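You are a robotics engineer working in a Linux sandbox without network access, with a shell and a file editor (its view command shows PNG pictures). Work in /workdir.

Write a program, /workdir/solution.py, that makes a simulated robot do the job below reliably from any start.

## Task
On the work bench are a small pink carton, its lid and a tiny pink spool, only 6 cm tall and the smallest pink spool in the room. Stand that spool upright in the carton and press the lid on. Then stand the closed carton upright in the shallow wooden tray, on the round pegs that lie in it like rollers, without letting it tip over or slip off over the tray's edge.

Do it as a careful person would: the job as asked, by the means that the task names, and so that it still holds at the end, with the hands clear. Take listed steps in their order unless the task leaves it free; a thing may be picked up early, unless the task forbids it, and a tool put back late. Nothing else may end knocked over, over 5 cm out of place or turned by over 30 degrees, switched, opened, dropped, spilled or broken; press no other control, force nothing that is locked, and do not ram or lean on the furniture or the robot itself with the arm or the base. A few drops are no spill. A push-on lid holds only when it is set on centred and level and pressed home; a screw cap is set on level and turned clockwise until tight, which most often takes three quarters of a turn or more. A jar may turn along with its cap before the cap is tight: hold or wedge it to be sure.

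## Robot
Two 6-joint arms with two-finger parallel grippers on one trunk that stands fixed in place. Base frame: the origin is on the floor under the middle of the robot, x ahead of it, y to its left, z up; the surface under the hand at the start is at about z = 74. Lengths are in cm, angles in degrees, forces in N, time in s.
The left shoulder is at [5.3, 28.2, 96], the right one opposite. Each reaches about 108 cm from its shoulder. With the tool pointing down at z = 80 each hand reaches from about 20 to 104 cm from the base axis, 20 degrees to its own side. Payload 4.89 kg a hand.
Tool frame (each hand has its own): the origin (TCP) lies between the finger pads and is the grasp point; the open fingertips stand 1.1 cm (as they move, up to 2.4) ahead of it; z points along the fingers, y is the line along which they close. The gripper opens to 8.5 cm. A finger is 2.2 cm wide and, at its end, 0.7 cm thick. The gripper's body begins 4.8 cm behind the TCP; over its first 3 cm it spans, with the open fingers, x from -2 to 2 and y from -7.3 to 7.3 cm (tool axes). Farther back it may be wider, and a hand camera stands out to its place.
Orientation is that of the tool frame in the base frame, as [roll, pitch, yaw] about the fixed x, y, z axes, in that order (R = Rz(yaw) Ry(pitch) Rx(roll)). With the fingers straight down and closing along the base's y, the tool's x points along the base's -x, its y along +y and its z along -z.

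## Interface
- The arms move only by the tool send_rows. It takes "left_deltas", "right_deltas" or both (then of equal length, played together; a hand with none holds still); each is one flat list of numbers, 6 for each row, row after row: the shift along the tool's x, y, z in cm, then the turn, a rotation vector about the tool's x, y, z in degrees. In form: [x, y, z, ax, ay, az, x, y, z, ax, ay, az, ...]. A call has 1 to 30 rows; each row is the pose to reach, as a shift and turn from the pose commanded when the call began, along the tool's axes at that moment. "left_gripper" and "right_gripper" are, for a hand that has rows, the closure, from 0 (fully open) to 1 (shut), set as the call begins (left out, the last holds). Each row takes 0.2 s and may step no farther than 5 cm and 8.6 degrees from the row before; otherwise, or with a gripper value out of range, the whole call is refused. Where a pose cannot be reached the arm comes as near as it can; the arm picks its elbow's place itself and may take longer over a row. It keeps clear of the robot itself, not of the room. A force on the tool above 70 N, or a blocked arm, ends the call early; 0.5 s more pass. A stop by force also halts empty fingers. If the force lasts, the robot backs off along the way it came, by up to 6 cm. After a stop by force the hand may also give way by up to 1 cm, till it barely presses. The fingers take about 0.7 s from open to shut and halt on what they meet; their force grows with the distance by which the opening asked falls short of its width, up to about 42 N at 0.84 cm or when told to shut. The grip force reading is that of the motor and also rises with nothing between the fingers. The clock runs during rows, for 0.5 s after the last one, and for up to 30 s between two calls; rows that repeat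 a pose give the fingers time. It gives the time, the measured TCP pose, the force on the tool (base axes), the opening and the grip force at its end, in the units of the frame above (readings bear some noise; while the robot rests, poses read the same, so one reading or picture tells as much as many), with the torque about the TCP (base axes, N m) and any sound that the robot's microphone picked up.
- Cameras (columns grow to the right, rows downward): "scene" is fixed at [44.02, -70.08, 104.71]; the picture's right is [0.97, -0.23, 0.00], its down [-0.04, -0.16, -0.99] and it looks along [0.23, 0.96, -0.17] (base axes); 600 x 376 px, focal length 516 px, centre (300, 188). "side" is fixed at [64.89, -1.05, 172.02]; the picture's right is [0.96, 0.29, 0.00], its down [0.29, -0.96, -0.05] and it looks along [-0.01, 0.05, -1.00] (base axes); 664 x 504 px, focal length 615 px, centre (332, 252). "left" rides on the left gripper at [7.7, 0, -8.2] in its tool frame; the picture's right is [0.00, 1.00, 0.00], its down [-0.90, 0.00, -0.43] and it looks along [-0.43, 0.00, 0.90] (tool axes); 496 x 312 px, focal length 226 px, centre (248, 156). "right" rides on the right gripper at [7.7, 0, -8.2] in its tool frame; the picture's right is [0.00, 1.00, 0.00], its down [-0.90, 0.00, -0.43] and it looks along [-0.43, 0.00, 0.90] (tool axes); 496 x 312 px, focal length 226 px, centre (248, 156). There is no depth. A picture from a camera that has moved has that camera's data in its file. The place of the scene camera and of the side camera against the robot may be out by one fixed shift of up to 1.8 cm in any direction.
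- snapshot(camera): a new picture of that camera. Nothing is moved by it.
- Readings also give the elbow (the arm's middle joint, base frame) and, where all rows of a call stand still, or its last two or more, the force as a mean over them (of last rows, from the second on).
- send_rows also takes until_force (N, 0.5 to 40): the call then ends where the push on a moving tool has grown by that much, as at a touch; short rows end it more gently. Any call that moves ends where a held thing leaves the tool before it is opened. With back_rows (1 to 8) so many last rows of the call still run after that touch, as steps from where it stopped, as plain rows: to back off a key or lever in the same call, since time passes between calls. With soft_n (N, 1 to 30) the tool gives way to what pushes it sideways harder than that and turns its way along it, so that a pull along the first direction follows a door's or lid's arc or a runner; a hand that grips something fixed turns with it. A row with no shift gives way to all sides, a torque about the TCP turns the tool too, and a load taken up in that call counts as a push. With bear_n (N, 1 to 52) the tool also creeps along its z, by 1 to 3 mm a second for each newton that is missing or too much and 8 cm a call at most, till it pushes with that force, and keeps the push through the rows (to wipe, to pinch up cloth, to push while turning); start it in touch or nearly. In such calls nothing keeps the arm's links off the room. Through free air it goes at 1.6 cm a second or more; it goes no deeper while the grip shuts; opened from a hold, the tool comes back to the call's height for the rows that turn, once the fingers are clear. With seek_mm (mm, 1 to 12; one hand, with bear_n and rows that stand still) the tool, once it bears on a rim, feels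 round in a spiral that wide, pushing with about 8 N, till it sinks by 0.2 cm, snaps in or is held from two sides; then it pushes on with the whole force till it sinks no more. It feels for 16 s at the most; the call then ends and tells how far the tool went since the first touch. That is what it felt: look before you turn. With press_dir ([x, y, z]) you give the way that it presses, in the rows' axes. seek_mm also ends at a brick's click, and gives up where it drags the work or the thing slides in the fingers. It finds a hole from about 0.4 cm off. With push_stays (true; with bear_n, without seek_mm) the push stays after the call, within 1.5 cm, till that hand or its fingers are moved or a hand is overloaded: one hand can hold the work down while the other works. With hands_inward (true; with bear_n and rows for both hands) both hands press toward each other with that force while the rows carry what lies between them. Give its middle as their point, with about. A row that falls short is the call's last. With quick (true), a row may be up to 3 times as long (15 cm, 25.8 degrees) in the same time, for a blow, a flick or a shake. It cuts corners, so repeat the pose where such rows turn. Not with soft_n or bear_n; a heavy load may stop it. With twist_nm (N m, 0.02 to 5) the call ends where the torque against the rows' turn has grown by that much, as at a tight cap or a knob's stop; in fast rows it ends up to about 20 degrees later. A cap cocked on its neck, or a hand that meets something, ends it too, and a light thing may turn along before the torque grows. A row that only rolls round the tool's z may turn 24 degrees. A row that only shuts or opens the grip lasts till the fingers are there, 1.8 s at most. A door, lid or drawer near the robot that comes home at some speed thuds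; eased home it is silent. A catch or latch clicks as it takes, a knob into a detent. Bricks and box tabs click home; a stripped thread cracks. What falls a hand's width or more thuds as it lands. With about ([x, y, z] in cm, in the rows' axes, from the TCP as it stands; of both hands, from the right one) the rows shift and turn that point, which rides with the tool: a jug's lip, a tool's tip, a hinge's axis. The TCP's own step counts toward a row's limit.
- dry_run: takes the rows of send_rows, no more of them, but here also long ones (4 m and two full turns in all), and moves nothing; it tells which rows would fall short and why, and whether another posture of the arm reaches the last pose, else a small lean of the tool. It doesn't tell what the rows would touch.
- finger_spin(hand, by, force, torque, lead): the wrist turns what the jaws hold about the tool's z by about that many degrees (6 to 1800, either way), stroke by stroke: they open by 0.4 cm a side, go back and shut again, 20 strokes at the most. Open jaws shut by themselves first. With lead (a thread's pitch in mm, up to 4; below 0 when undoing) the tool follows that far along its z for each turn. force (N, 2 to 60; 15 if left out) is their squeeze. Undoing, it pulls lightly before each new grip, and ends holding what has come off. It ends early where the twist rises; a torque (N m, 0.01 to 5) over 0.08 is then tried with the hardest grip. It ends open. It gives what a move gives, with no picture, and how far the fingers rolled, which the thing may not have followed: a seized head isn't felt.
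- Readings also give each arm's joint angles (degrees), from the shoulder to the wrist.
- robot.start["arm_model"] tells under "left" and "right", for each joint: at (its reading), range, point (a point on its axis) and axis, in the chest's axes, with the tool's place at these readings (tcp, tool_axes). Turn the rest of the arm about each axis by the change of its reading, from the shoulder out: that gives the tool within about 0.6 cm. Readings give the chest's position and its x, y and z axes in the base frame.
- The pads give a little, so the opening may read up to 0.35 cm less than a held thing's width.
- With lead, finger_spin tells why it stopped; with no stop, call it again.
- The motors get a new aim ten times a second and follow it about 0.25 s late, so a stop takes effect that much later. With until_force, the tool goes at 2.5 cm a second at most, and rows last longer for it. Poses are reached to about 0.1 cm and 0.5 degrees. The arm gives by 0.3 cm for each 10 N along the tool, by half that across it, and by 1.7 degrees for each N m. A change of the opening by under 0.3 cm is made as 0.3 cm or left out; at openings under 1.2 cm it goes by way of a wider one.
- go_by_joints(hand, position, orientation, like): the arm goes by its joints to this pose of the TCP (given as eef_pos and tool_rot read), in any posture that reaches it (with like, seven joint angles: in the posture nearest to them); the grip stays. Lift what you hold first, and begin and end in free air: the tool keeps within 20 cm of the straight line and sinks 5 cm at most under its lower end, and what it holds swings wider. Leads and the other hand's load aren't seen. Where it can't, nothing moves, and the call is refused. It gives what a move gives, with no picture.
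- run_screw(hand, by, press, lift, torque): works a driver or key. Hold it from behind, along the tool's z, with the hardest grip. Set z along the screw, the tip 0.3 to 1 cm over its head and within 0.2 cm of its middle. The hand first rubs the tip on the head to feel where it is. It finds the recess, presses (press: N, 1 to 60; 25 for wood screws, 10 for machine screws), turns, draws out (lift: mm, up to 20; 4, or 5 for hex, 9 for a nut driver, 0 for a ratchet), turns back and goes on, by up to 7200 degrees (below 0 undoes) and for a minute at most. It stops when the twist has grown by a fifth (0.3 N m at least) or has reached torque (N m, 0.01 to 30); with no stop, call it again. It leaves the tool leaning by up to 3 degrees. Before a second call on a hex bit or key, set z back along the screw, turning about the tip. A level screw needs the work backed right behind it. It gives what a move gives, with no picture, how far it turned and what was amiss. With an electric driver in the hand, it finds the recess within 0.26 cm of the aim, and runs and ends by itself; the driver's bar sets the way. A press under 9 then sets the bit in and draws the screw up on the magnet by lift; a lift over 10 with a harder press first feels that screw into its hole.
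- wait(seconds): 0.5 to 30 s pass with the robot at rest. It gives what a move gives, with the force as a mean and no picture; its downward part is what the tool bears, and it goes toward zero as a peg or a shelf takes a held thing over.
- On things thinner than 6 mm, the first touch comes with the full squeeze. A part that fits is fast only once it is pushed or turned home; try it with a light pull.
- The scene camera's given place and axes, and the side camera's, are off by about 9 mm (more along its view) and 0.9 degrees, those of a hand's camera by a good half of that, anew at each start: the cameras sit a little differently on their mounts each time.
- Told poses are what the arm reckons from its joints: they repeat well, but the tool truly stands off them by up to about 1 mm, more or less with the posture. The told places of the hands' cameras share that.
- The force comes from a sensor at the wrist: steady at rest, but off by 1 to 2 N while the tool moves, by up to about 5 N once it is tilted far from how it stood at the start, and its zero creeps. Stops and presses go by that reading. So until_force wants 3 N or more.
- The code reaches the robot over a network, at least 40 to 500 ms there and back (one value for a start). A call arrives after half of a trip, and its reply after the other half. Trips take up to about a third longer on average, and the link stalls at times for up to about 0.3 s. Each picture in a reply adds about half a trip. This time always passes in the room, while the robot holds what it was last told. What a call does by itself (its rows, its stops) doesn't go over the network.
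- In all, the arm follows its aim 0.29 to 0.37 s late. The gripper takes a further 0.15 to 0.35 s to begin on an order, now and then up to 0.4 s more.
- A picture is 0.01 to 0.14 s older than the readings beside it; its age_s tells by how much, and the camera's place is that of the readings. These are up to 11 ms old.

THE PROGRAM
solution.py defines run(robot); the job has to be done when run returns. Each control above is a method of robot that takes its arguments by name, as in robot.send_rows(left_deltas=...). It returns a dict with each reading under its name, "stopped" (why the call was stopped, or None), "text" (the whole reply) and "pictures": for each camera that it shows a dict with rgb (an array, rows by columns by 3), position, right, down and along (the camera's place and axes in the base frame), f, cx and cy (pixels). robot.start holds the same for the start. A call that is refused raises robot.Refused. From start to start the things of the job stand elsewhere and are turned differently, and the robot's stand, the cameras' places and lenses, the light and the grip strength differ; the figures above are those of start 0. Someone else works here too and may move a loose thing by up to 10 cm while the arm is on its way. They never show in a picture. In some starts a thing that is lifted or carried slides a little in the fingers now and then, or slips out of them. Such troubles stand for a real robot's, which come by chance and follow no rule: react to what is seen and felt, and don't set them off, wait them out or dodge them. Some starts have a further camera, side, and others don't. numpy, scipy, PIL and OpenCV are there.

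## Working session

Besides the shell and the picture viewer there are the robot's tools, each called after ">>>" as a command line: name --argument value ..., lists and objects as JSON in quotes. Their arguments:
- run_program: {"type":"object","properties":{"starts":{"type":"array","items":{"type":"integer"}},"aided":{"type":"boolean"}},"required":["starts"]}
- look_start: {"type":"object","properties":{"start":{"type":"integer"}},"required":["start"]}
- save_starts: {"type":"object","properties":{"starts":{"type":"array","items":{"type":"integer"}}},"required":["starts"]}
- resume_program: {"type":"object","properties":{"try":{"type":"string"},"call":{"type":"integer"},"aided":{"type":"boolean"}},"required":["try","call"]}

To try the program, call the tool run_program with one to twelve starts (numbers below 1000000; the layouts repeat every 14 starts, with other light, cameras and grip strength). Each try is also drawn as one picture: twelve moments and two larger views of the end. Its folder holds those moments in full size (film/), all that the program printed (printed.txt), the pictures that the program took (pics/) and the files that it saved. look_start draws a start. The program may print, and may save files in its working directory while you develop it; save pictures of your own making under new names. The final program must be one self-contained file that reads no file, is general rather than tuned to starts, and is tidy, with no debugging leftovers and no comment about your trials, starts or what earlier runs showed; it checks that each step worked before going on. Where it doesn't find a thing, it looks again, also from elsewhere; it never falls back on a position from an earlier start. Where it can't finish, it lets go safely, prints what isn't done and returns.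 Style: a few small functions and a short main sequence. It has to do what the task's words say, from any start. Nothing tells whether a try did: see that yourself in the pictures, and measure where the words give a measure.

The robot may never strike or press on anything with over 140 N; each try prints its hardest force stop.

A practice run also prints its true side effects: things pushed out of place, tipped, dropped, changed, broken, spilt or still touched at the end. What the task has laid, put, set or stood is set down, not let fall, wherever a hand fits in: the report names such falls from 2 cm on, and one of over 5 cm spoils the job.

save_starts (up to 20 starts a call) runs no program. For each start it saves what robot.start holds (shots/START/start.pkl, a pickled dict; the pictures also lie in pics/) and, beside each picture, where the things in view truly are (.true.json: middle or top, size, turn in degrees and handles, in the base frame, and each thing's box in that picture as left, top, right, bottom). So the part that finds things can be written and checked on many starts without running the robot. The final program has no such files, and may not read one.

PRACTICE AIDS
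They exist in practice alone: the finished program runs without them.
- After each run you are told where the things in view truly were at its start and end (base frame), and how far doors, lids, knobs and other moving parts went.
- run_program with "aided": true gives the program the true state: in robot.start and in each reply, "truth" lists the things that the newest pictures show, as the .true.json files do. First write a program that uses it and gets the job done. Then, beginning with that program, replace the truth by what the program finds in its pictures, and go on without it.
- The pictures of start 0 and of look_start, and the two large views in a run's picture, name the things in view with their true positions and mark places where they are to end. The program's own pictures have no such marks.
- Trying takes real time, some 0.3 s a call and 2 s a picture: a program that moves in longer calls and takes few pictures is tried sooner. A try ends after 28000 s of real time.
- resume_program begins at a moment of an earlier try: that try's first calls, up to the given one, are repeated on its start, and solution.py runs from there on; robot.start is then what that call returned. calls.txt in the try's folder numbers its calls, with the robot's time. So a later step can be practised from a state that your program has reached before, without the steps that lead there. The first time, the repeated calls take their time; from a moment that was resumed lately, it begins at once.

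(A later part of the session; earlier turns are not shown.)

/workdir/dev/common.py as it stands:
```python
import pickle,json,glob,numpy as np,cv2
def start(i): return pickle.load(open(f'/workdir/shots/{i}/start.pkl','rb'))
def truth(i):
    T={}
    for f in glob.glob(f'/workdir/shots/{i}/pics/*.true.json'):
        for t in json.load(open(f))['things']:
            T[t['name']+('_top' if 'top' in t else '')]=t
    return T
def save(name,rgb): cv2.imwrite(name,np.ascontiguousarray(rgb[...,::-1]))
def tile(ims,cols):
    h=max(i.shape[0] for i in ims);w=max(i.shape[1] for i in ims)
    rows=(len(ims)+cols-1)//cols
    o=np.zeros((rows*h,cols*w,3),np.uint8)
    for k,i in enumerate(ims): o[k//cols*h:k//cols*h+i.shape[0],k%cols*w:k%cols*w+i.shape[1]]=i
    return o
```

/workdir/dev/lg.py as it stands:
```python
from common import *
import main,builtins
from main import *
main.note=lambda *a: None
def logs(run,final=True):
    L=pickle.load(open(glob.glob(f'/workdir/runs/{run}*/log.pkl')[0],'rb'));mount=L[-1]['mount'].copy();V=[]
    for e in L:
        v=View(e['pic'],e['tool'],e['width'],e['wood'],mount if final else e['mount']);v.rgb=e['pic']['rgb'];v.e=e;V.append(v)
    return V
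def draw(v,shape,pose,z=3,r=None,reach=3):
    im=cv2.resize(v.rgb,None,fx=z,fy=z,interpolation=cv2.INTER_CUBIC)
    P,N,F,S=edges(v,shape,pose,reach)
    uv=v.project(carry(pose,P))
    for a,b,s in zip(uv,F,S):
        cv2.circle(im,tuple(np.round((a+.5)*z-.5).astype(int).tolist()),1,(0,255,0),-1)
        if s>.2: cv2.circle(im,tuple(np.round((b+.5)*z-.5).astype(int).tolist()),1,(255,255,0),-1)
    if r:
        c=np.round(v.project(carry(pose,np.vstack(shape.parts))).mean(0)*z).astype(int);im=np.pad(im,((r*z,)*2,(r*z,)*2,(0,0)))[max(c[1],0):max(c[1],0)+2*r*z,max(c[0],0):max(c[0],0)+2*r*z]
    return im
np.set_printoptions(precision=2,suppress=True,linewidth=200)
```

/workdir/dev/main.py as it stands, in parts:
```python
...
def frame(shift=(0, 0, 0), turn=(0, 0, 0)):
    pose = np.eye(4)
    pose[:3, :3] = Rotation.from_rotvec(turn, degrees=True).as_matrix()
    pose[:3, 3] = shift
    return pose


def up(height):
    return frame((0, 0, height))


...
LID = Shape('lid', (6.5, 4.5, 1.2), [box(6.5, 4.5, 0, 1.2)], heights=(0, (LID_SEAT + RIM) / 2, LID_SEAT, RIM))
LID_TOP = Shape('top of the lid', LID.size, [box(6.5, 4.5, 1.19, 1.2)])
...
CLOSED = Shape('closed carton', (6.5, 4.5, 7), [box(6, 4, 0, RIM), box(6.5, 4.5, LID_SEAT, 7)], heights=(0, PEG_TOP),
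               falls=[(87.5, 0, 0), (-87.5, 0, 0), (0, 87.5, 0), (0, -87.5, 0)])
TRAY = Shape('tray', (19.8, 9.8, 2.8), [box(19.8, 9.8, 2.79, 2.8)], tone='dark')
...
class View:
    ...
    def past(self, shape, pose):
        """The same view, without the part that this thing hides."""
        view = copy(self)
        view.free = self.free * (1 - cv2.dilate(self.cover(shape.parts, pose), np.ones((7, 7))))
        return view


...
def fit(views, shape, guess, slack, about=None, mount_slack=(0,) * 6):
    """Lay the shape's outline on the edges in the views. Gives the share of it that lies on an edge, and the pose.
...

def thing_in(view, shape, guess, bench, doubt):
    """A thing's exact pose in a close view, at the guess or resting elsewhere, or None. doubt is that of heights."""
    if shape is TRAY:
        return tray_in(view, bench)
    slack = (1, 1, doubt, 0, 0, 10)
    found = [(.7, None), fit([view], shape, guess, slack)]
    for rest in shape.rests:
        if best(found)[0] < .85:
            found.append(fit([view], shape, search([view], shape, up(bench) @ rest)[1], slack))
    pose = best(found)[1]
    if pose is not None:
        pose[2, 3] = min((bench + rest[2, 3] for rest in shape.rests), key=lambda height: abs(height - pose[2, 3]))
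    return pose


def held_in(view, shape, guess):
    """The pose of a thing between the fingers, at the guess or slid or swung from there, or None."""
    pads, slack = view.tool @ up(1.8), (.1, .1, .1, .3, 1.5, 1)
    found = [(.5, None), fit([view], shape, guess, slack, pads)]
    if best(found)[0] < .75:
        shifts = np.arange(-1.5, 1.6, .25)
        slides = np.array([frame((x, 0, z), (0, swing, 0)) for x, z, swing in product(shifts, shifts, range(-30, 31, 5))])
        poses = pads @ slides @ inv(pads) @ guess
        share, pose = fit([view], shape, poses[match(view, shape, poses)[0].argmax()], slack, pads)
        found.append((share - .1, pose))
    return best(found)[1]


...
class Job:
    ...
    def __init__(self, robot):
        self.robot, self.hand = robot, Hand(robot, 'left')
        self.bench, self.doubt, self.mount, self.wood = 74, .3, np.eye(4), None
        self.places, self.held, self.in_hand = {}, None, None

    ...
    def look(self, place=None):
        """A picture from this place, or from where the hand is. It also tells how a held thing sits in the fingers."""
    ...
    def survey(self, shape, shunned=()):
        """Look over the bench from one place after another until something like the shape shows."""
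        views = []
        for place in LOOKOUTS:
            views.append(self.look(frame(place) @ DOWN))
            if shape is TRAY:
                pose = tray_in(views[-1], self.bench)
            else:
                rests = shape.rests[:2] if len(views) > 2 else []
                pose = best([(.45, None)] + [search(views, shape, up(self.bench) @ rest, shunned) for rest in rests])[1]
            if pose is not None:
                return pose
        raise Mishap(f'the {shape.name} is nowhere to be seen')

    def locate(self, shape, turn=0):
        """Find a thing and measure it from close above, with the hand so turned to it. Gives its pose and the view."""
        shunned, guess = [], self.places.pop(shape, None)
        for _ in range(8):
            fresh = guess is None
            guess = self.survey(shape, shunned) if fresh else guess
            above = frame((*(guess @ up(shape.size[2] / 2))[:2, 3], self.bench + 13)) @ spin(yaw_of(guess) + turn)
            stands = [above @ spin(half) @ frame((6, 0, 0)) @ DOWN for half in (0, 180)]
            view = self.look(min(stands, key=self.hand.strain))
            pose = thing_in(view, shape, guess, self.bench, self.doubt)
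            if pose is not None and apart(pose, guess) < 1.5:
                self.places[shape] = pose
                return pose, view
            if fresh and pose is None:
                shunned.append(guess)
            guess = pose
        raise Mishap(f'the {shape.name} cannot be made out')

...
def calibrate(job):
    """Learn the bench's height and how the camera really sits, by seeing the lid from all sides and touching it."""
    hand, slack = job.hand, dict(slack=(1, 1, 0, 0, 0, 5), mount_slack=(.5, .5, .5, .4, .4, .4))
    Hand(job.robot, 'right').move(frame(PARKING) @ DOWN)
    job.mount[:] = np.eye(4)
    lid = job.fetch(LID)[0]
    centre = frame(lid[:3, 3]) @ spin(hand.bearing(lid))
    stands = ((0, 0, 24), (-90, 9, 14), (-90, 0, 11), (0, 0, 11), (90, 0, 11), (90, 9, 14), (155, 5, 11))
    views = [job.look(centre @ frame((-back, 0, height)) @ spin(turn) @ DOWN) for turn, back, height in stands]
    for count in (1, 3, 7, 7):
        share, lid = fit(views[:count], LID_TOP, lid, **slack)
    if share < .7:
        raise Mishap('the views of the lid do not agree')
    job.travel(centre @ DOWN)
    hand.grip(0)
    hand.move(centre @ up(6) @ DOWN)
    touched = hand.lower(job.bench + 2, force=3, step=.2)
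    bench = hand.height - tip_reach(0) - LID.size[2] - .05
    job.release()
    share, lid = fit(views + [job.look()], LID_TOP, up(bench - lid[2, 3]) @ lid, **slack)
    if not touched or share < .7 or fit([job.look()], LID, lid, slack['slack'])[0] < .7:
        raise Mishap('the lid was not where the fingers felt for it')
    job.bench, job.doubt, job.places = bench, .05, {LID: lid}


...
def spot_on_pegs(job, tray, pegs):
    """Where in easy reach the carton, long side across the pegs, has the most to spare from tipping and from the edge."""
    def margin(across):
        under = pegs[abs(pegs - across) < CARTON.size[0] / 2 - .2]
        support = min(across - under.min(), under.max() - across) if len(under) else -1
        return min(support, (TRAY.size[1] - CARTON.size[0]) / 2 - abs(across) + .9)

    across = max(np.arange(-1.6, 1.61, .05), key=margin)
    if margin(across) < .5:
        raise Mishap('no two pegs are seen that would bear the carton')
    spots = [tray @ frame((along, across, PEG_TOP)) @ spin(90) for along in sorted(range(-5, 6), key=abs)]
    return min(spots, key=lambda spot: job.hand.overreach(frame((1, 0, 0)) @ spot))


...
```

```bash
cd /workdir && python - <<'EOF'
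s=open('dev/main.py').read()
def rep(a,b):
    global s
    assert s.count(a)==1,(s.count(a),a)
    s=s.replace(a,b)
rep('''def thing_in(view, shape, guess, bench, doubt):
    """A thing's exact pose in a close view, at the guess or resting elsewhere, or None. doubt is that of heights."""''','''def thing_in(view, shape, guess, bench):
    """A thing's exact pose in a close view, at the guess or resting elsewhere, or None."""''')
rep("slack = (1, 1, doubt, 0, 0, 10)","slack = (1, 1, .1, 0, 0, 10)")
rep("self.bench, self.doubt, self.mount, self.wood = 74, .3, np.eye(4), None","self.bench, self.mount, self.wood = 74, np.eye(4), None")
rep("self.bench, self.doubt)","self.bench)")
rep("job.bench, job.doubt, job.places = bench, .05, {LID: lid}","job.bench, job.places = bench, {LID: lid}")
rep("""        shifts = np.arange(-1.5, 1.6, .25)
        slides = np.array([frame((x, 0, z), (0, swing, 0)) for x, z, swing in product(shifts, shifts, range(-30, 31, 5))])
""","""        shifts, swings = np.arange(-1.5, 1.6, .25), range(-30, 31, 5)
        slides = np.array([frame((x, 0, z), (0, swing, 0)) for x, z, swing in product(shifts, shifts, swings)])
""")
rep('''"""Where in easy reach the carton, long side across the pegs, has the most to spare from tipping and from the edge."""''','''"""The place in easy reach where the carton, long side across the pegs, is safest from tipping and from the edge."""''')
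rep("""    hand, slack = job.hand, dict(slack=(1, 1, 0, 0, 0, 5), mount_slack=(.5, .5, .5, .4, .4, .4))
""","""    hand, slack, mount_slack = job.hand, (1, 1, 0, 0, 0, 5), (.5, .5, .5, .4, .4, .4)
""")
rep("fit(views[:count], LID_TOP, lid, **slack)","fit(views[:count], LID_TOP, lid, slack, mount_slack=mount_slack)")
rep("""    share, lid = fit(views + [job.look()], LID_TOP, up(bench - lid[2, 3]) @ lid, **slack)
    if not touched or share < .7 or fit([job.look()], LID, lid, slack['slack'])[0] < .7:
""","""    lid = fit(views, LID_TOP, up(bench - lid[2, 3]) @ lid, slack, mount_slack=mount_slack)[1]
    if not touched or fit([job.look()], LID, lid, slack)[0] < .7:
""")
rep("""    for count in (1, 3, 7, 7):
        share""","""    for count in (1, 3, 7, 7):
        share""")
open('dev/main.py','w').write(s)
EOF
awk 'length>120{print FILENAME": "FNR": "length}' dev/main.py; cat dev/main.py dev/debug.py > solution.py
```

```text
(no output)
```

>>> run_program --starts '[32,37,31]'

```text
start 32: the program ran to its end; ended at 180 s after 111 calls; force stops 0; side effects: none; picture: runs/014_start32/film.png
truly, at the start (base frame, cm): yarn spool middle [68.8, 4.8, 76.8], turned -19.0 degrees; label box top [57.3, -25.1, 74.4], turned 88.0 degrees; label box middle [57.3, -25.1, 77.4], turned 88.0 degrees; peg tray top [91.5, 12.5, 74.5], turned -90.0 degrees; start ring middle [82.8, 23.7, 74.3], turned -90.0 degrees; box lid middle [70.0, -18.0, 74.6], turned -90.0 degrees; spare peg middle [91.5, 15.3, 75.3], turned -90.0 degrees; zero key middle [89.2, 1.9, 77.5], slid to -0.0 (shut 0.0, open 0.4); spare peg middle [91.5, 12.3, 75.3], turned -90.0 degrees; peg tray middle [91.5, 12.5, 75.4], turned -90.0 degrees; spare peg middle [91.5, 9.3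, 75.3], turned -90.0 degrees; old warp slip middle [86.5, -27.5, 74.0], its own corners [[83.3, -20.9, 74.0], [82.2, -33.5, 74.0], [89.7, -34.2, 74.0], [90.8, -21.5, 74.0]], 100% lying open; end counter middle [88.0, 0.0, 75.7], turned -90.0 degrees; count key middle [89.2, -1.5, 77.5], slid to -0.0 (shut 0.0, open 0.4); pencil middle [90.0, -36.5, 74.4], turned -2.0 degrees; shuttle drawer middle [73.6, 25.7, 62.6], slid to 0.0 (shut 0.0, open 30.0)
truly, at the end (base frame, cm): yarn spool middle [89.3, 13.6, 79.3], turned -24.0 degrees; label box top [89.3, 13.6, 76.4], turned 180.0 degrees; label box middle [89.3, 13.6, 79.4], turned 180.0 degrees; peg tray top [91.5, 12.5, 74.5], turned -90.0 degrees; box lid middle [89.3, 13.6, 82.4], turned 0.0 degrees; spare peg middle [91.5, 15.3, 75.3], turned -90.0 degrees; spare peg middle [91.5, 12.3, 75.3], turned -90.0 degrees; peg tray middle [91.5, 12.5, 75.4], turned -90.0 degrees; start ring middle [82.8, 23.7, 74.3], turned -90.0 degrees; spare peg middle [91.5, 9.3, 75.3], turned -90.0 degrees; warp cone middle [110.0, 17.0, 82.0], turned -90.0 degrees; zero key middle [89.2, 1.9, 77.5], slid to -0.0 (shut 0.0, open 0.4); count key middle [89.2, -1.5, 77.5], slid to -0.0 (shut 0.0, open 0.4); end counter middle [88.0, 0.0, 75.7], turned -90.0 degrees; warp yarn middle [96.9, 41.5, 74.2]; yarn cone middle [122.5, 14.0, 81.0], turned -90.0 degrees
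truly, parts that move: zero key slides from 0 (shut) to 4 (open) mm: -0 at the start, -0 to -0 on the way, -0 at the end; count key slides from 0 (shut) to 4 (open) mm: -0 at the start, -0 to -0 on the way, -0 at the end; shuttle drawer slides from 0 (shut) to 300 (open) mm: 0 at the start, 0 to 0 on the way, 0 at the end; tool drawer slides from 0 (shut) to 300 (open) mm: 0 at the start, 0 to 0 on the way, 0 at the end
Done.

start 37: the program ran to its end; ended at 177 s after 112 calls; force stops 0; side effects: none; picture: runs/014_start37/film.png
truly, at the start (base frame, cm): yarn spool middle [52.7, 0.3, 76.8], turned -173.0 degrees; label box top [54.6, -7.0, 74.4], turned -76.0 degrees; label box middle [54.6, -7.0, 77.4], turned -76.0 degrees; peg tray top [86.5, 17.5, 74.5], turned -90.0 degrees; box lid middle [65.0, -13.0, 74.6], turned -90.0 degrees; old warp slip middle [81.5, -22.5, 74.0], its own corners [[78.3, -15.9, 74.0], [77.2, -28.5, 74.0], [84.7, -29.2, 74.0], [85.8, -16.5, 74.0]], 100% lying open; pencil middle [85.0, -31.5, 74.4], turned -2.0 degrees; start ring middle [77.8, 28.7, 74.3], turned -90.0 degrees; tool drawer middle [68.6, -36.8, 62.6], slid to 0.0 (shut 0.0, open 30.0); warp card middle [81.0, -8.0, 74.0], turned -86.0 degrees; woven sample middle [87.7, -45.2, 74.1], its own corners [[77.1, -34.4, 74.2], [77.6, -56.1, 74.1], [97.6, -55.7, 74.1], [97.1, -34.0, 74.1]], 100% lying open; spare peg middle [86.5, 20.3, 75.3], turned -90.0 degrees; spare peg middle [86.5, 17.3, 75.3], turned -90.0 degrees; peg tray middle [86.5, 17.5, 75.4], turned -90.0 degrees; zero key middle [84.2, 6.9, 77.5], slid to -0.0 (shut 0.0, open 0.4); spare peg middle [86.5, 14.3, 75.3], turned -90.0 degrees
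truly, at the end (base frame, cm): yarn spool middle [86.3, 18.8, 79.3], turned 9.0 degrees; label box top [86.2, 18.8, 76.4], turned 180.0 degrees; label box middle [86.2, 18.8, 79.4], turned 180.0 degrees; peg tray top [86.5, 17.5, 74.5], turned -90.0 degrees; box lid middle [86.2, 18.8, 82.4], turned -180.0 degrees; zero key middle [84.2, 6.9, 77.5], slid to -0.0 (shut 0.0, open 0.4); count key middle [84.2, 3.5, 77.5], slid to -0.0 (shut 0.0, open 0.4); spare peg middle [86.5, 14.3, 75.3], turned -90.0 degrees; spare peg middle [86.5, 17.3, 75.3], turned -90.0 degrees; peg tray middle [86.5, 17.5, 75.4], turned -90.0 degrees; end counter middle [83.0, 5.0, 75.7], turned -90.0 degrees; spare peg middle [86.5, 20.3, 75.3], turned -90.0 degrees; warp cone middle [105.0, 22.0, 82.0], turned -90.0 degrees; start ring middle [77.8, 28.7, 74.3], turned -90.0 degrees; warp card middle [81.0, -8.0, 74.0], turned -86.0 degrees; yarn cone middle [117.0, 7.5, 81.0], turned -90.0 degrees
truly, parts that move: tool drawer slides from 0 (shut) to 300 (open) mm: 0 at the start, 0 to 0 on the way, 0 at the end; zero key slides from 0 (shut) to 4 (open) mm: -0 at the start, -0 to -0 on the way, -0 at the end; shuttle drawer slides from 0 (shut) to 300 (open) mm: 0 at the start, 0 to 0 on the way, 0 at the end; count key slides from 0 (shut) to 4 (open) mm: -0 at the start, -0 to -0 on the way, -0 at the end
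Done.

start 31: the program ran to its end; ended at 209 s after 120 calls; force stops 0; side effects: none; picture: runs/014_start31/film.png
truly, at the start (base frame, cm): yarn spool middle [59.5, 18.3, 76.8], turned -9.0 degrees; label box top [65.4, -2.3, 74.4], turned 44.0 degrees; label box middle [65.4, -2.3, 77.4], turned 44.0 degrees; peg tray top [86.5, 17.5, 74.5], turned -90.0 degrees; box lid middle [65.0, -13.0, 74.6], turned -90.0 degrees; start ring middle [77.8, 28.7, 74.3], turned -90.0 degrees; spare peg middle [86.5, 20.3, 75.3], turned -90.0 degrees; spare peg middle [86.5, 17.3, 75.3], turned -90.0 degrees; old warp slip middle [81.5, -22.5, 74.0], its own corners [[78.3, -15.9, 74.0], [77.2, -28.5, 74.0], [84.7, -29.2, 74.0], [85.8, -16.5, 74.0]], 100% lying open; peg tray middle [86.5, 17.5, 75.4], turned -90.0 degrees; spare peg middle [86.5, 14.3, 75.3], turned -90.0 degrees; warp card middle [81.0, -8.0, 74.0], turned -86.0 degrees; zero key middle [84.2, 6.9, 77.5], slid to -0.0 (shut 0.0, open 0.4)
truly, at the end (base frame, cm): yarn spool middle [86.2, 19.0, 79.3], turned -9.0 degrees; label box top [86.2, 18.9, 76.4], turned 1.0 degrees; label box middle [86.2, 18.9, 79.4], turned 1.0 degrees; peg tray top [86.5, 17.5, 74.5], turned -90.0 degrees; box lid middle [86.2, 18.9, 82.4], turned 1.0 degrees; zero key middle [84.2, 6.9, 77.5], slid to -0.0 (shut 0.0, open 0.4); count key middle [84.2, 3.5, 77.5], slid to -0.0 (shut 0.0, open 0.4); spare peg middle [86.5, 14.3, 75.3], turned -90.0 degrees; spare peg middle [86.5, 17.3, 75.3], turned -90.0 degrees; peg tray middle [86.5, 17.5, 75.4], turned -90.0 degrees; end counter middle [83.0, 5.0, 75.7], turned -90.0 degrees; spare peg middle [86.5, 20.3, 75.3], turned -90.0 degrees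; warp cone middle [105.0, 22.0, 82.0], turned -90.0 degrees; start ring middle [77.8, 28.7, 74.3], turned -90.0 degrees; warp card middle [81.0, -8.0, 74.0], turned -86.0 degrees; yarn cone middle [117.5, 19.0, 81.0], turned -90.0 degrees
truly, parts that move: zero key slides from 0 (shut) to 4 (open) mm: -0 at the start, -0 to -0 on the way, -0 at the end; count key slides from 0 (shut) to 4 (open) mm: -0 at the start, -0 to -0 on the way, -0 at the end; tool drawer slides from 0 (shut) to 300 (open) mm: 0 at the start, 0 to 0 on the way, 0 at the end; shuttle drawer slides from 0 (shut) to 300 (open) mm: 0 at the start, 0 to 0 on the way, 0 at the end
Done.
```

```bash
cd /workdir && grep -v "^--" runs/014_start32/notes.txt | cut -c1-130; for k in 37 31; do echo == $k; grep -E "^lower|^held|^pegs|^took|fit tray|fit top of the lid 7" runs/014_start$k/notes.txt| cut -c1-130; done
```

```text
   search lid 3 0.9 [70.5, -19.0, 74.0, -0.0, 1.0]
   search lid 3 0.78 [57.5, -25.5, 80.3, -0.0, 1.0]
   fit lid 1 1.0 [70.43, -18.56, 74.02, -0.07, 1.0]
thing lid [70.43, -18.56, 74.0, -0.07, 1.0]
   fit top of the lid 1 0.97 [69.86, -18.64, 74.0, -0.22, 1.0]
   fit top of the lid 3 0.99 [69.9, -18.0, 74.0, -0.34, 1.0]
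   fit top of the lid 7 0.98 [69.97, -17.97, 74.0, -0.02, 1.0] [0.35, -0.46, -0.16] [-0.25, 0.56, 0.27]
   fit top of the lid 7 0.98 [69.97, -17.98, 74.0, -0.02, 1.0] [0.34, -0.48, -0.16] [-0.29, 0.57, 0.27]
lower 3 to 76 True 77.67 w 0.0 stopped in row 14 (left hand): the force on the tool changed by as much as was asked; the commanded
   fit top of the lid 7 0.98 [69.97, -17.98, 74.05, -0.02, 1.0] [0.34, -0.46, -0.21] [-0.3, 0.57, 0.27]
   fit lid 1 0.97 [70.14, -17.96, 74.05, 0.07, 1.0]
   search carton 3 0.83 [57.0, -25.0, 74.05, -0.0, 1.0]
   fit carton 1 1.0 [57.3, -25.07, 73.9, -1.94, 1.0]
thing carton [57.3, -25.07, 74.05, -1.94, 1.0]
core False
   search spool 3 0.75 [69.0, 5.0, 74.05, -0.0, 1.0]
   search spool 3 0.55 [67.48, 3.48, 75.65, 45.0, 0.0]
   fit spool 1 0.98 [68.79, 4.83, 73.98, 5.09, 1.0]
thing spool [68.79, 4.83, 74.05, 5.09, 1.0]
lower 4 to 81.29 False 81.3 w 4.83 None
   fit spool 1 0.87 [68.79, 4.79, 77.92, 5.12, 1.0]
held spool [-0.03, -0.02, 0.04] [0.08, -0.38, -0.03]
took spool 2.81 [68.75, 4.79, 85.23, 4.9, -1.0]
   fit spool 1 0.87 [57.0, -30.98, 82.27, -91.53, 1.0]
held spool [0.0, -0.04, 0.03] [0.08, -0.24, 0.05]
   fit carton 1 1.0 [57.26, -25.09, 73.92, -1.67, 1.0]
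thing carton [57.26, -25.09, 74.05, -1.67, 1.0]
lower 3 to 82.69 False 82.73 w 2.81 None
   fit carton 1 1.0 [57.23, -25.1, 73.88, -1.97, 1.0]
thing carton [57.23, -25.1, 74.05, -1.97, 1.0]
core True
   fit lid 1 1.0 [70.11, -17.9, 74.01, -0.07, 1.0]
thing lid [70.11, -17.9, 74.05, -0.07, 1.0]
lower 4 to 76.46 False 76.47 w 6.51 None
   fit lid 1 1.0 [70.12, -17.86, 77.95, -0.2, 1.0]
held lid [-0.04, 0.03, 0.01] [0.16, -0.23, 0.13]
took lid 4.49 [70.16, -17.86, 80.39, -0.1, -1.0]
   fit lid 1 1.0 [63.24, -25.35, 84.63, -1.85, 1.0]
held lid [-0.03, -0.01, 0.02] [0.11, -0.15, 0.05]
   fit carton 1 0.99 [57.31, -25.06, 73.87, -2.01, 1.0]
thing carton [57.31, -25.06, 74.05, -2.01, 1.0]
lower 4 to 81.91 True 82.23 w 4.49 stopped in row 10 (left hand): the force on the tool changed by as much as was asked; the comma
lower 12 to 81.23 True 82.17 w 4.49 stopped in row 5 (left hand): the force on the tool changed by as much as was asked; the comma
lower 30 to 80.62 True 83.38 w 0.0 stopped in row 12 (left hand): the force on the tool changed by as much as was asked; the comma
   fit tray 1 0.18 [116.74, 30.78, 74.05, 65.35, 1.0]
   fit tray 1 0.8 [91.41, 12.6, 74.05, -179.96, 1.0]
   fit tray 1 0.53 [49.73, 53.64, 74.05, 89.61, 1.0]
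   fit tray 1 0.8 [91.41, 12.6, 74.05, -179.96, 1.0]
   fit tray 1 0.42 [74.71, 73.61, 74.05, 60.05, 1.0]
   fit tray 1 0.49 [49.75, 55.76, 74.05, 89.51, 1.0]
   fit tray 1 0.79 [91.41, 12.6, 74.05, 0.01, 1.0]
   fit closed carton 1 1.0 [57.35, -25.11, 73.95, -1.61, 1.0]
thing closed carton [57.35, -25.11, 74.05, -1.61, 1.0]
lower 4 to 80.61 False 80.6 w 6.49 None
   fit closed carton 1 1.0 [57.4, -25.11, 77.94, -1.86, 1.0]
held closed carton [-0.06, -0.01, 0.15] [-0.13, -0.46, 0.25]
took closed carton 4.49 [57.39, -25.13, 84.65, -1.4, -1.0]
   fit closed carton 1 0.97 [91.59, 18.69, 82.64, 89.6, 1.0]
held closed carton [-0.12, -0.06, -0.01] [0.23, -0.48, -0.26]
   fit tray 1 0.73 [91.32, 12.74, 74.05, 0.26, 1.0]
   fit tray 1 0.73 [91.32, 12.74, 74.05, 0.26, 1.0]
   fit tray 1 0.73 [91.32, 12.74, 74.05, 0.26, 1.0]
   fit tray 1 0.73 [91.32, 12.74, 74.05, 0.27, 1.0]
thing tray [91.32, 12.74, 74.05, 0.26, 1.0]
pegs [-3.4, -0.4, 2.5]
lower 3 to 81.75 True 82.62 w 4.49 stopped in row 13 (left hand): the force on the tool changed by as much as was asked; the comma
   fit closed carton 1 1.0 [89.3, 13.65, 75.95, 90.3, 1.0]
thing closed carton [89.3, 13.65, 76.05, 90.3, 1.0]
## Done.
== 37
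   fit top of the lid 7 1.0 [65.03, -12.93, 74.0, 0.1, 1.0] [0.29, 0.14, -0.06] [0.19, -0.04, -0.0]
   fit top of the lid 7 0.99 [65.03, -12.93, 74.0, 0.09, 1.0] [0.3, 0.14, -0.06] [0.2, -0.05, 0.0]
lower 3 to 76 True 77.64 w 0.0 stopped in row 15 (left hand): the force on the tool changed by as much as was asked; the commanded
   fit top of the lid 7 1.0 [65.03, -12.93, 74.02, 0.09, 1.0] [0.3, 0.15, -0.07] [0.2, -0.05, 0.0]
lower 4 to 81.26 False 81.22 w 4.85 None
held spool [-0.01, -0.0, 0.02] [0.09, 0.01, 0.0]
took spool 2.75 [52.71, 0.33, 85.29, 0.1, -1.0]
held spool [0.09, 0.02, -0.03] [0.02, 0.67, 0.05]
lower 3 to 82.66 False 82.65 w 2.75 None
lower 4 to 76.43 False 76.5 w 6.53 None
held lid [0.04, -0.0, -0.13] [0.03, -0.73, 0.08]
took lid 4.49 [64.95, -12.98, 80.39, 0.1, -1.0]
held lid [0.01, -0.01, -0.02] [0.0, 0.2, 0.15]
lower 4 to 81.76 True 82.22 w 4.49 stopped in row 11 (left hand): the force on the tool changed by as much as was asked; the comma
lower 12 to 81.22 True 82.11 w 4.49 stopped in row 5 (left hand): the force on the tool changed by as much as was asked; the comma
lower 30 to 80.59 True 83.36 w 0.0 stopped in row 11 (left hand): the force on the tool changed by as much as was asked; the comma
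   fit tray 1 0.64 [86.38, 17.81, 74.02, 0.53, 1.0]
   fit tray 1 0.09 [60.94, -7.32, 74.02, 147.85, 1.0]
   fit tray 1 0.64 [86.38, 17.81, 74.02, 0.52, 1.0]
   fit tray 1 0.45 [115.23, 7.02, 74.02, 87.53, 1.0]
   fit tray 1 0.64 [86.38, 17.81, 74.02, 0.53, 1.0]
lower 4 to 80.58 False 80.54 w 6.48 None
held closed carton [-0.01, -0.01, 0.03] [-0.22, -0.55, 0.14]
took closed carton 4.49 [54.77, -7.38, 84.51, 14.2, -1.0]
held closed carton [0.06, 0.05, 0.01] [-0.0, 0.24, -0.46]
   fit tray 1 0.08 [97.04, 17.63, 74.02, 20.77, 1.0]
   fit tray 1 0.65 [86.28, 17.97, 74.02, 0.91, 1.0]
   fit tray 1 0.64 [86.29, 17.97, 74.02, 0.84, 1.0]
   fit tray 1 0.65 [86.28, 17.97, 74.02, 0.91, 1.0]
   fit tray 1 0.64 [86.29, 17.97, 74.02, 0.87, 1.0]
pegs [-3.5, -0.5, 2.4]
lower 3 to 81.6 True 82.61 w 4.49 stopped in row 14 (left hand): the force on the tool changed by as much as was asked; the comman
== 31
   fit top of the lid 7 0.95 [64.92, -12.96, 74.0, -0.08, 1.0] [-0.23, -0.23, 0.21] [0.29, -0.08, 0.2]
   fit top of the lid 7 0.95 [64.92, -12.97, 74.0, -0.08, 1.0] [-0.22, -0.23, 0.21] [0.31, -0.11, 0.2]
lower 3 to 76 True 77.65 w 0.0 stopped in row 15 (left hand): the force on the tool changed by as much as was asked; the commanded
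   fit top of the lid 7 0.95 [64.92, -12.97, 74.03, -0.09, 1.0] [-0.22, -0.21, 0.18] [0.31, -0.11, 0.2]
lower 4 to 81.27 False 81.3 w 4.76 None
held spool [0.02, -0.02, 0.02] [0.18, 0.03, -0.0]
took spool 2.76 [59.47, 18.36, 85.27, -1.0, -1.0]
held spool [-0.11, 0.01, -0.04] [0.02, -0.51, -0.01]
lower 3 to 82.67 False 82.76 w 2.76 None
lower 4 to 76.04 False 76.07 w 8.48 None
held lid [-0.07, -0.02, 0.05] [-0.04, -0.51, 0.44]
took lid 6.48 [65.0, -12.88, 80.01, -90.4, -1.0]
held lid [-0.02, 0.04, 0.02] [-0.01, -0.26, 0.09]
lower 4 to 81.55 True 81.92 w 6.48 stopped in row 11 (left hand): the force on the tool changed by as much as was asked; the comma
lower 12 to 80.92 True 81.76 w 6.48 stopped in row 5 (left hand): the force on the tool changed by as much as was asked; the comma
lower 30 to 80.6 True 83.37 w 0.0 stopped in row 12 (left hand): the force on the tool changed by as much as was asked; the comman
   fit tray 1 0.58 [86.1, 17.59, 74.03, 0.12, 1.0]
   fit tray 1 0.6 [87.92, 7.2, 74.03, 0.57, 1.0]
   fit tray 1 0.58 [86.09, 17.59, 74.03, -179.89, 1.0]
   fit tray 1 0.58 [86.1, 17.59, 74.03, 0.12, 1.0]
lower 4 to 80.59 False 80.54 w 6.52 None
held closed carton [-0.06, 0.09, 0.1] [0.17, -0.23, 0.3]
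took closed carton 4.48 [65.5, -2.24, 84.52, -46.2, -1.0]
held closed carton [-0.1, 0.02, 0.05] [-0.12, -0.38, 0.5]
   fit tray 1 0.21 [106.51, 17.16, 74.03, 0.67, 1.0]
   fit tray 1 0.21 [86.57, 7.33, 74.03, 0.32, 1.0]
held closed carton [0.11, -0.01, 0.04] [-0.08, 0.48, -0.36]
   fit tray 1 0.5 [83.65, 73.05, 74.03, 179.64, 1.0]
held closed carton [-0.02, 0.08, -0.05] [-0.1, -0.08, -0.08]
held closed carton [-0.03, 0.01, 0.04] [0.03, -0.01, 0.09]
   fit tray 1 0.0 [52.19, -50.93, 74.03, 115.05, 1.0]
   fit tray 1 0.87 [86.19, 17.15, 74.03, 179.61, 1.0]
   fit tray 1 0.87 [86.19, 17.15, 74.03, 179.61, 1.0]
held closed carton [-0.02, -0.14, -0.03] [0.27, -0.2, -0.39]
   fit tray 1 0.07 [97.76, 16.63, 74.03, 24.14, 1.0]
   fit tray 1 0.59 [86.19, 17.92, 74.03, -178.52, 1.0]
   fit tray 1 0.59 [86.19, 17.93, 74.03, -178.48, 1.0]
   fit tray 1 0.59 [86.19, 17.92, 74.03, -178.5, 1.0]
   fit tray 1 0.59 [86.19, 17.92, 74.03, -178.5, 1.0]
pegs [-2.4, 0.6, 3.5]
lower 3 to 81.72 True 82.57 w 4.48 stopped in row 14 (left hand): the force on the tool changed by as much as was asked; the comma
```

View /workdir/runs/014_start32/film.png

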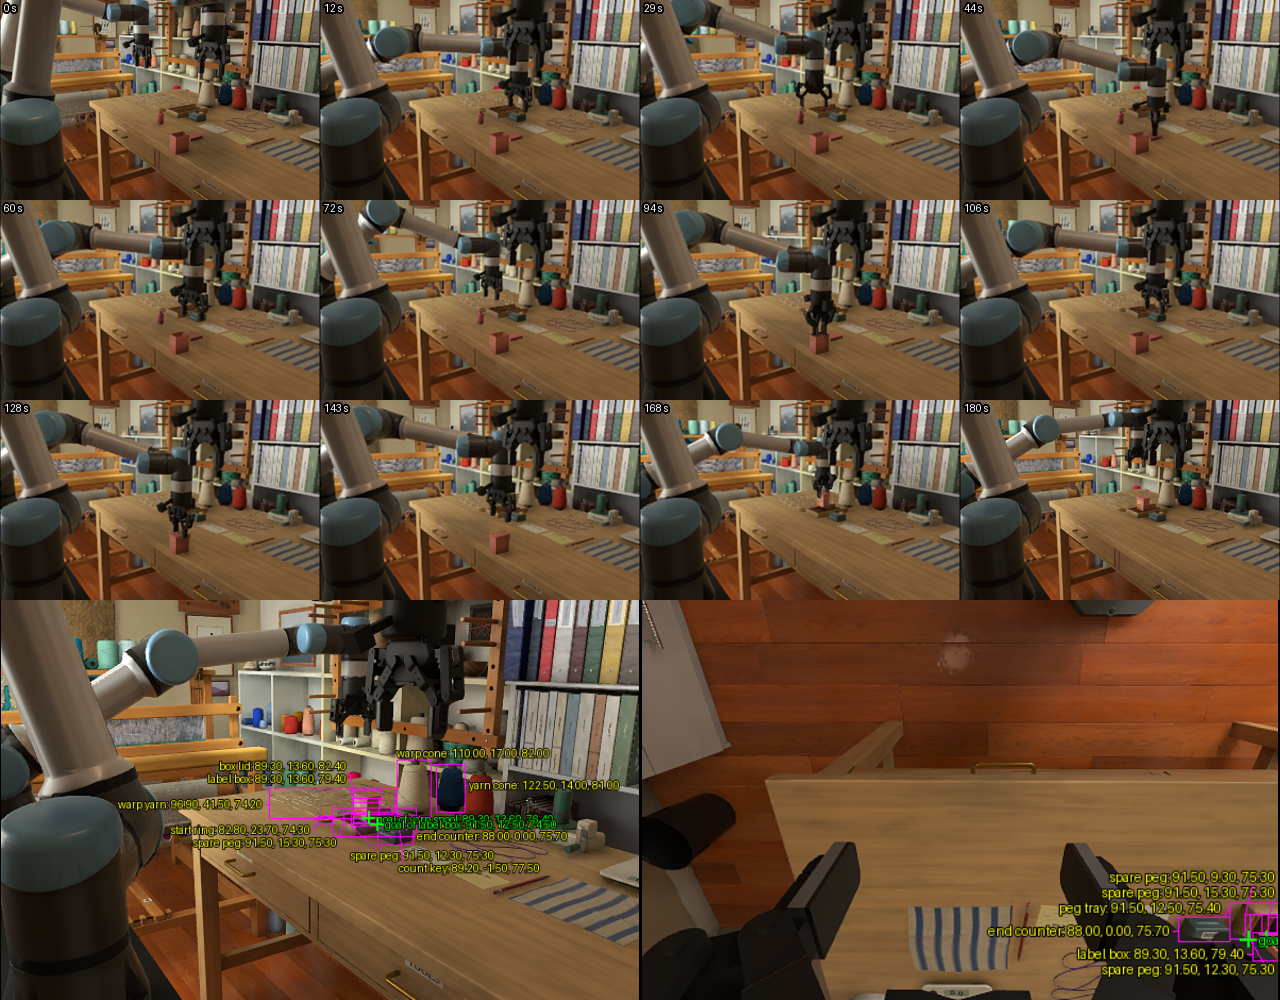

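```bash
cd /workdir/dev && cat > t12.py <<'EOF'
from lg import *
import re
ims=[]
for r,t in ((31,(86.5,17.5)),(37,(86.5,17.5)),(32,(91.5,12.5))):
    V=logs(f'014_start{r}')
    txt=open(f'/workdir/runs/014_start{r}/notes.txt').read().split('-- look ')[1:]
    ks=[k for k,b in enumerate(txt) if 'fit tray' in b]
    for k in (ks[0],ks[-1]):
        v=V[k]
        if v.e['held']: v=v.past(CLOSED,v.tool@v.e['in_hand'])
        ims.append(draw(v,TRAY,frame((*t,74)),2 if k==ks[-1] else 4,160 if k==ks[-1] else 80))
save('m1.png',tile([ims[i] for i in (0,2,4,1,3,5)],3))
EOF
python t12.py
```

```text
(no output)
```

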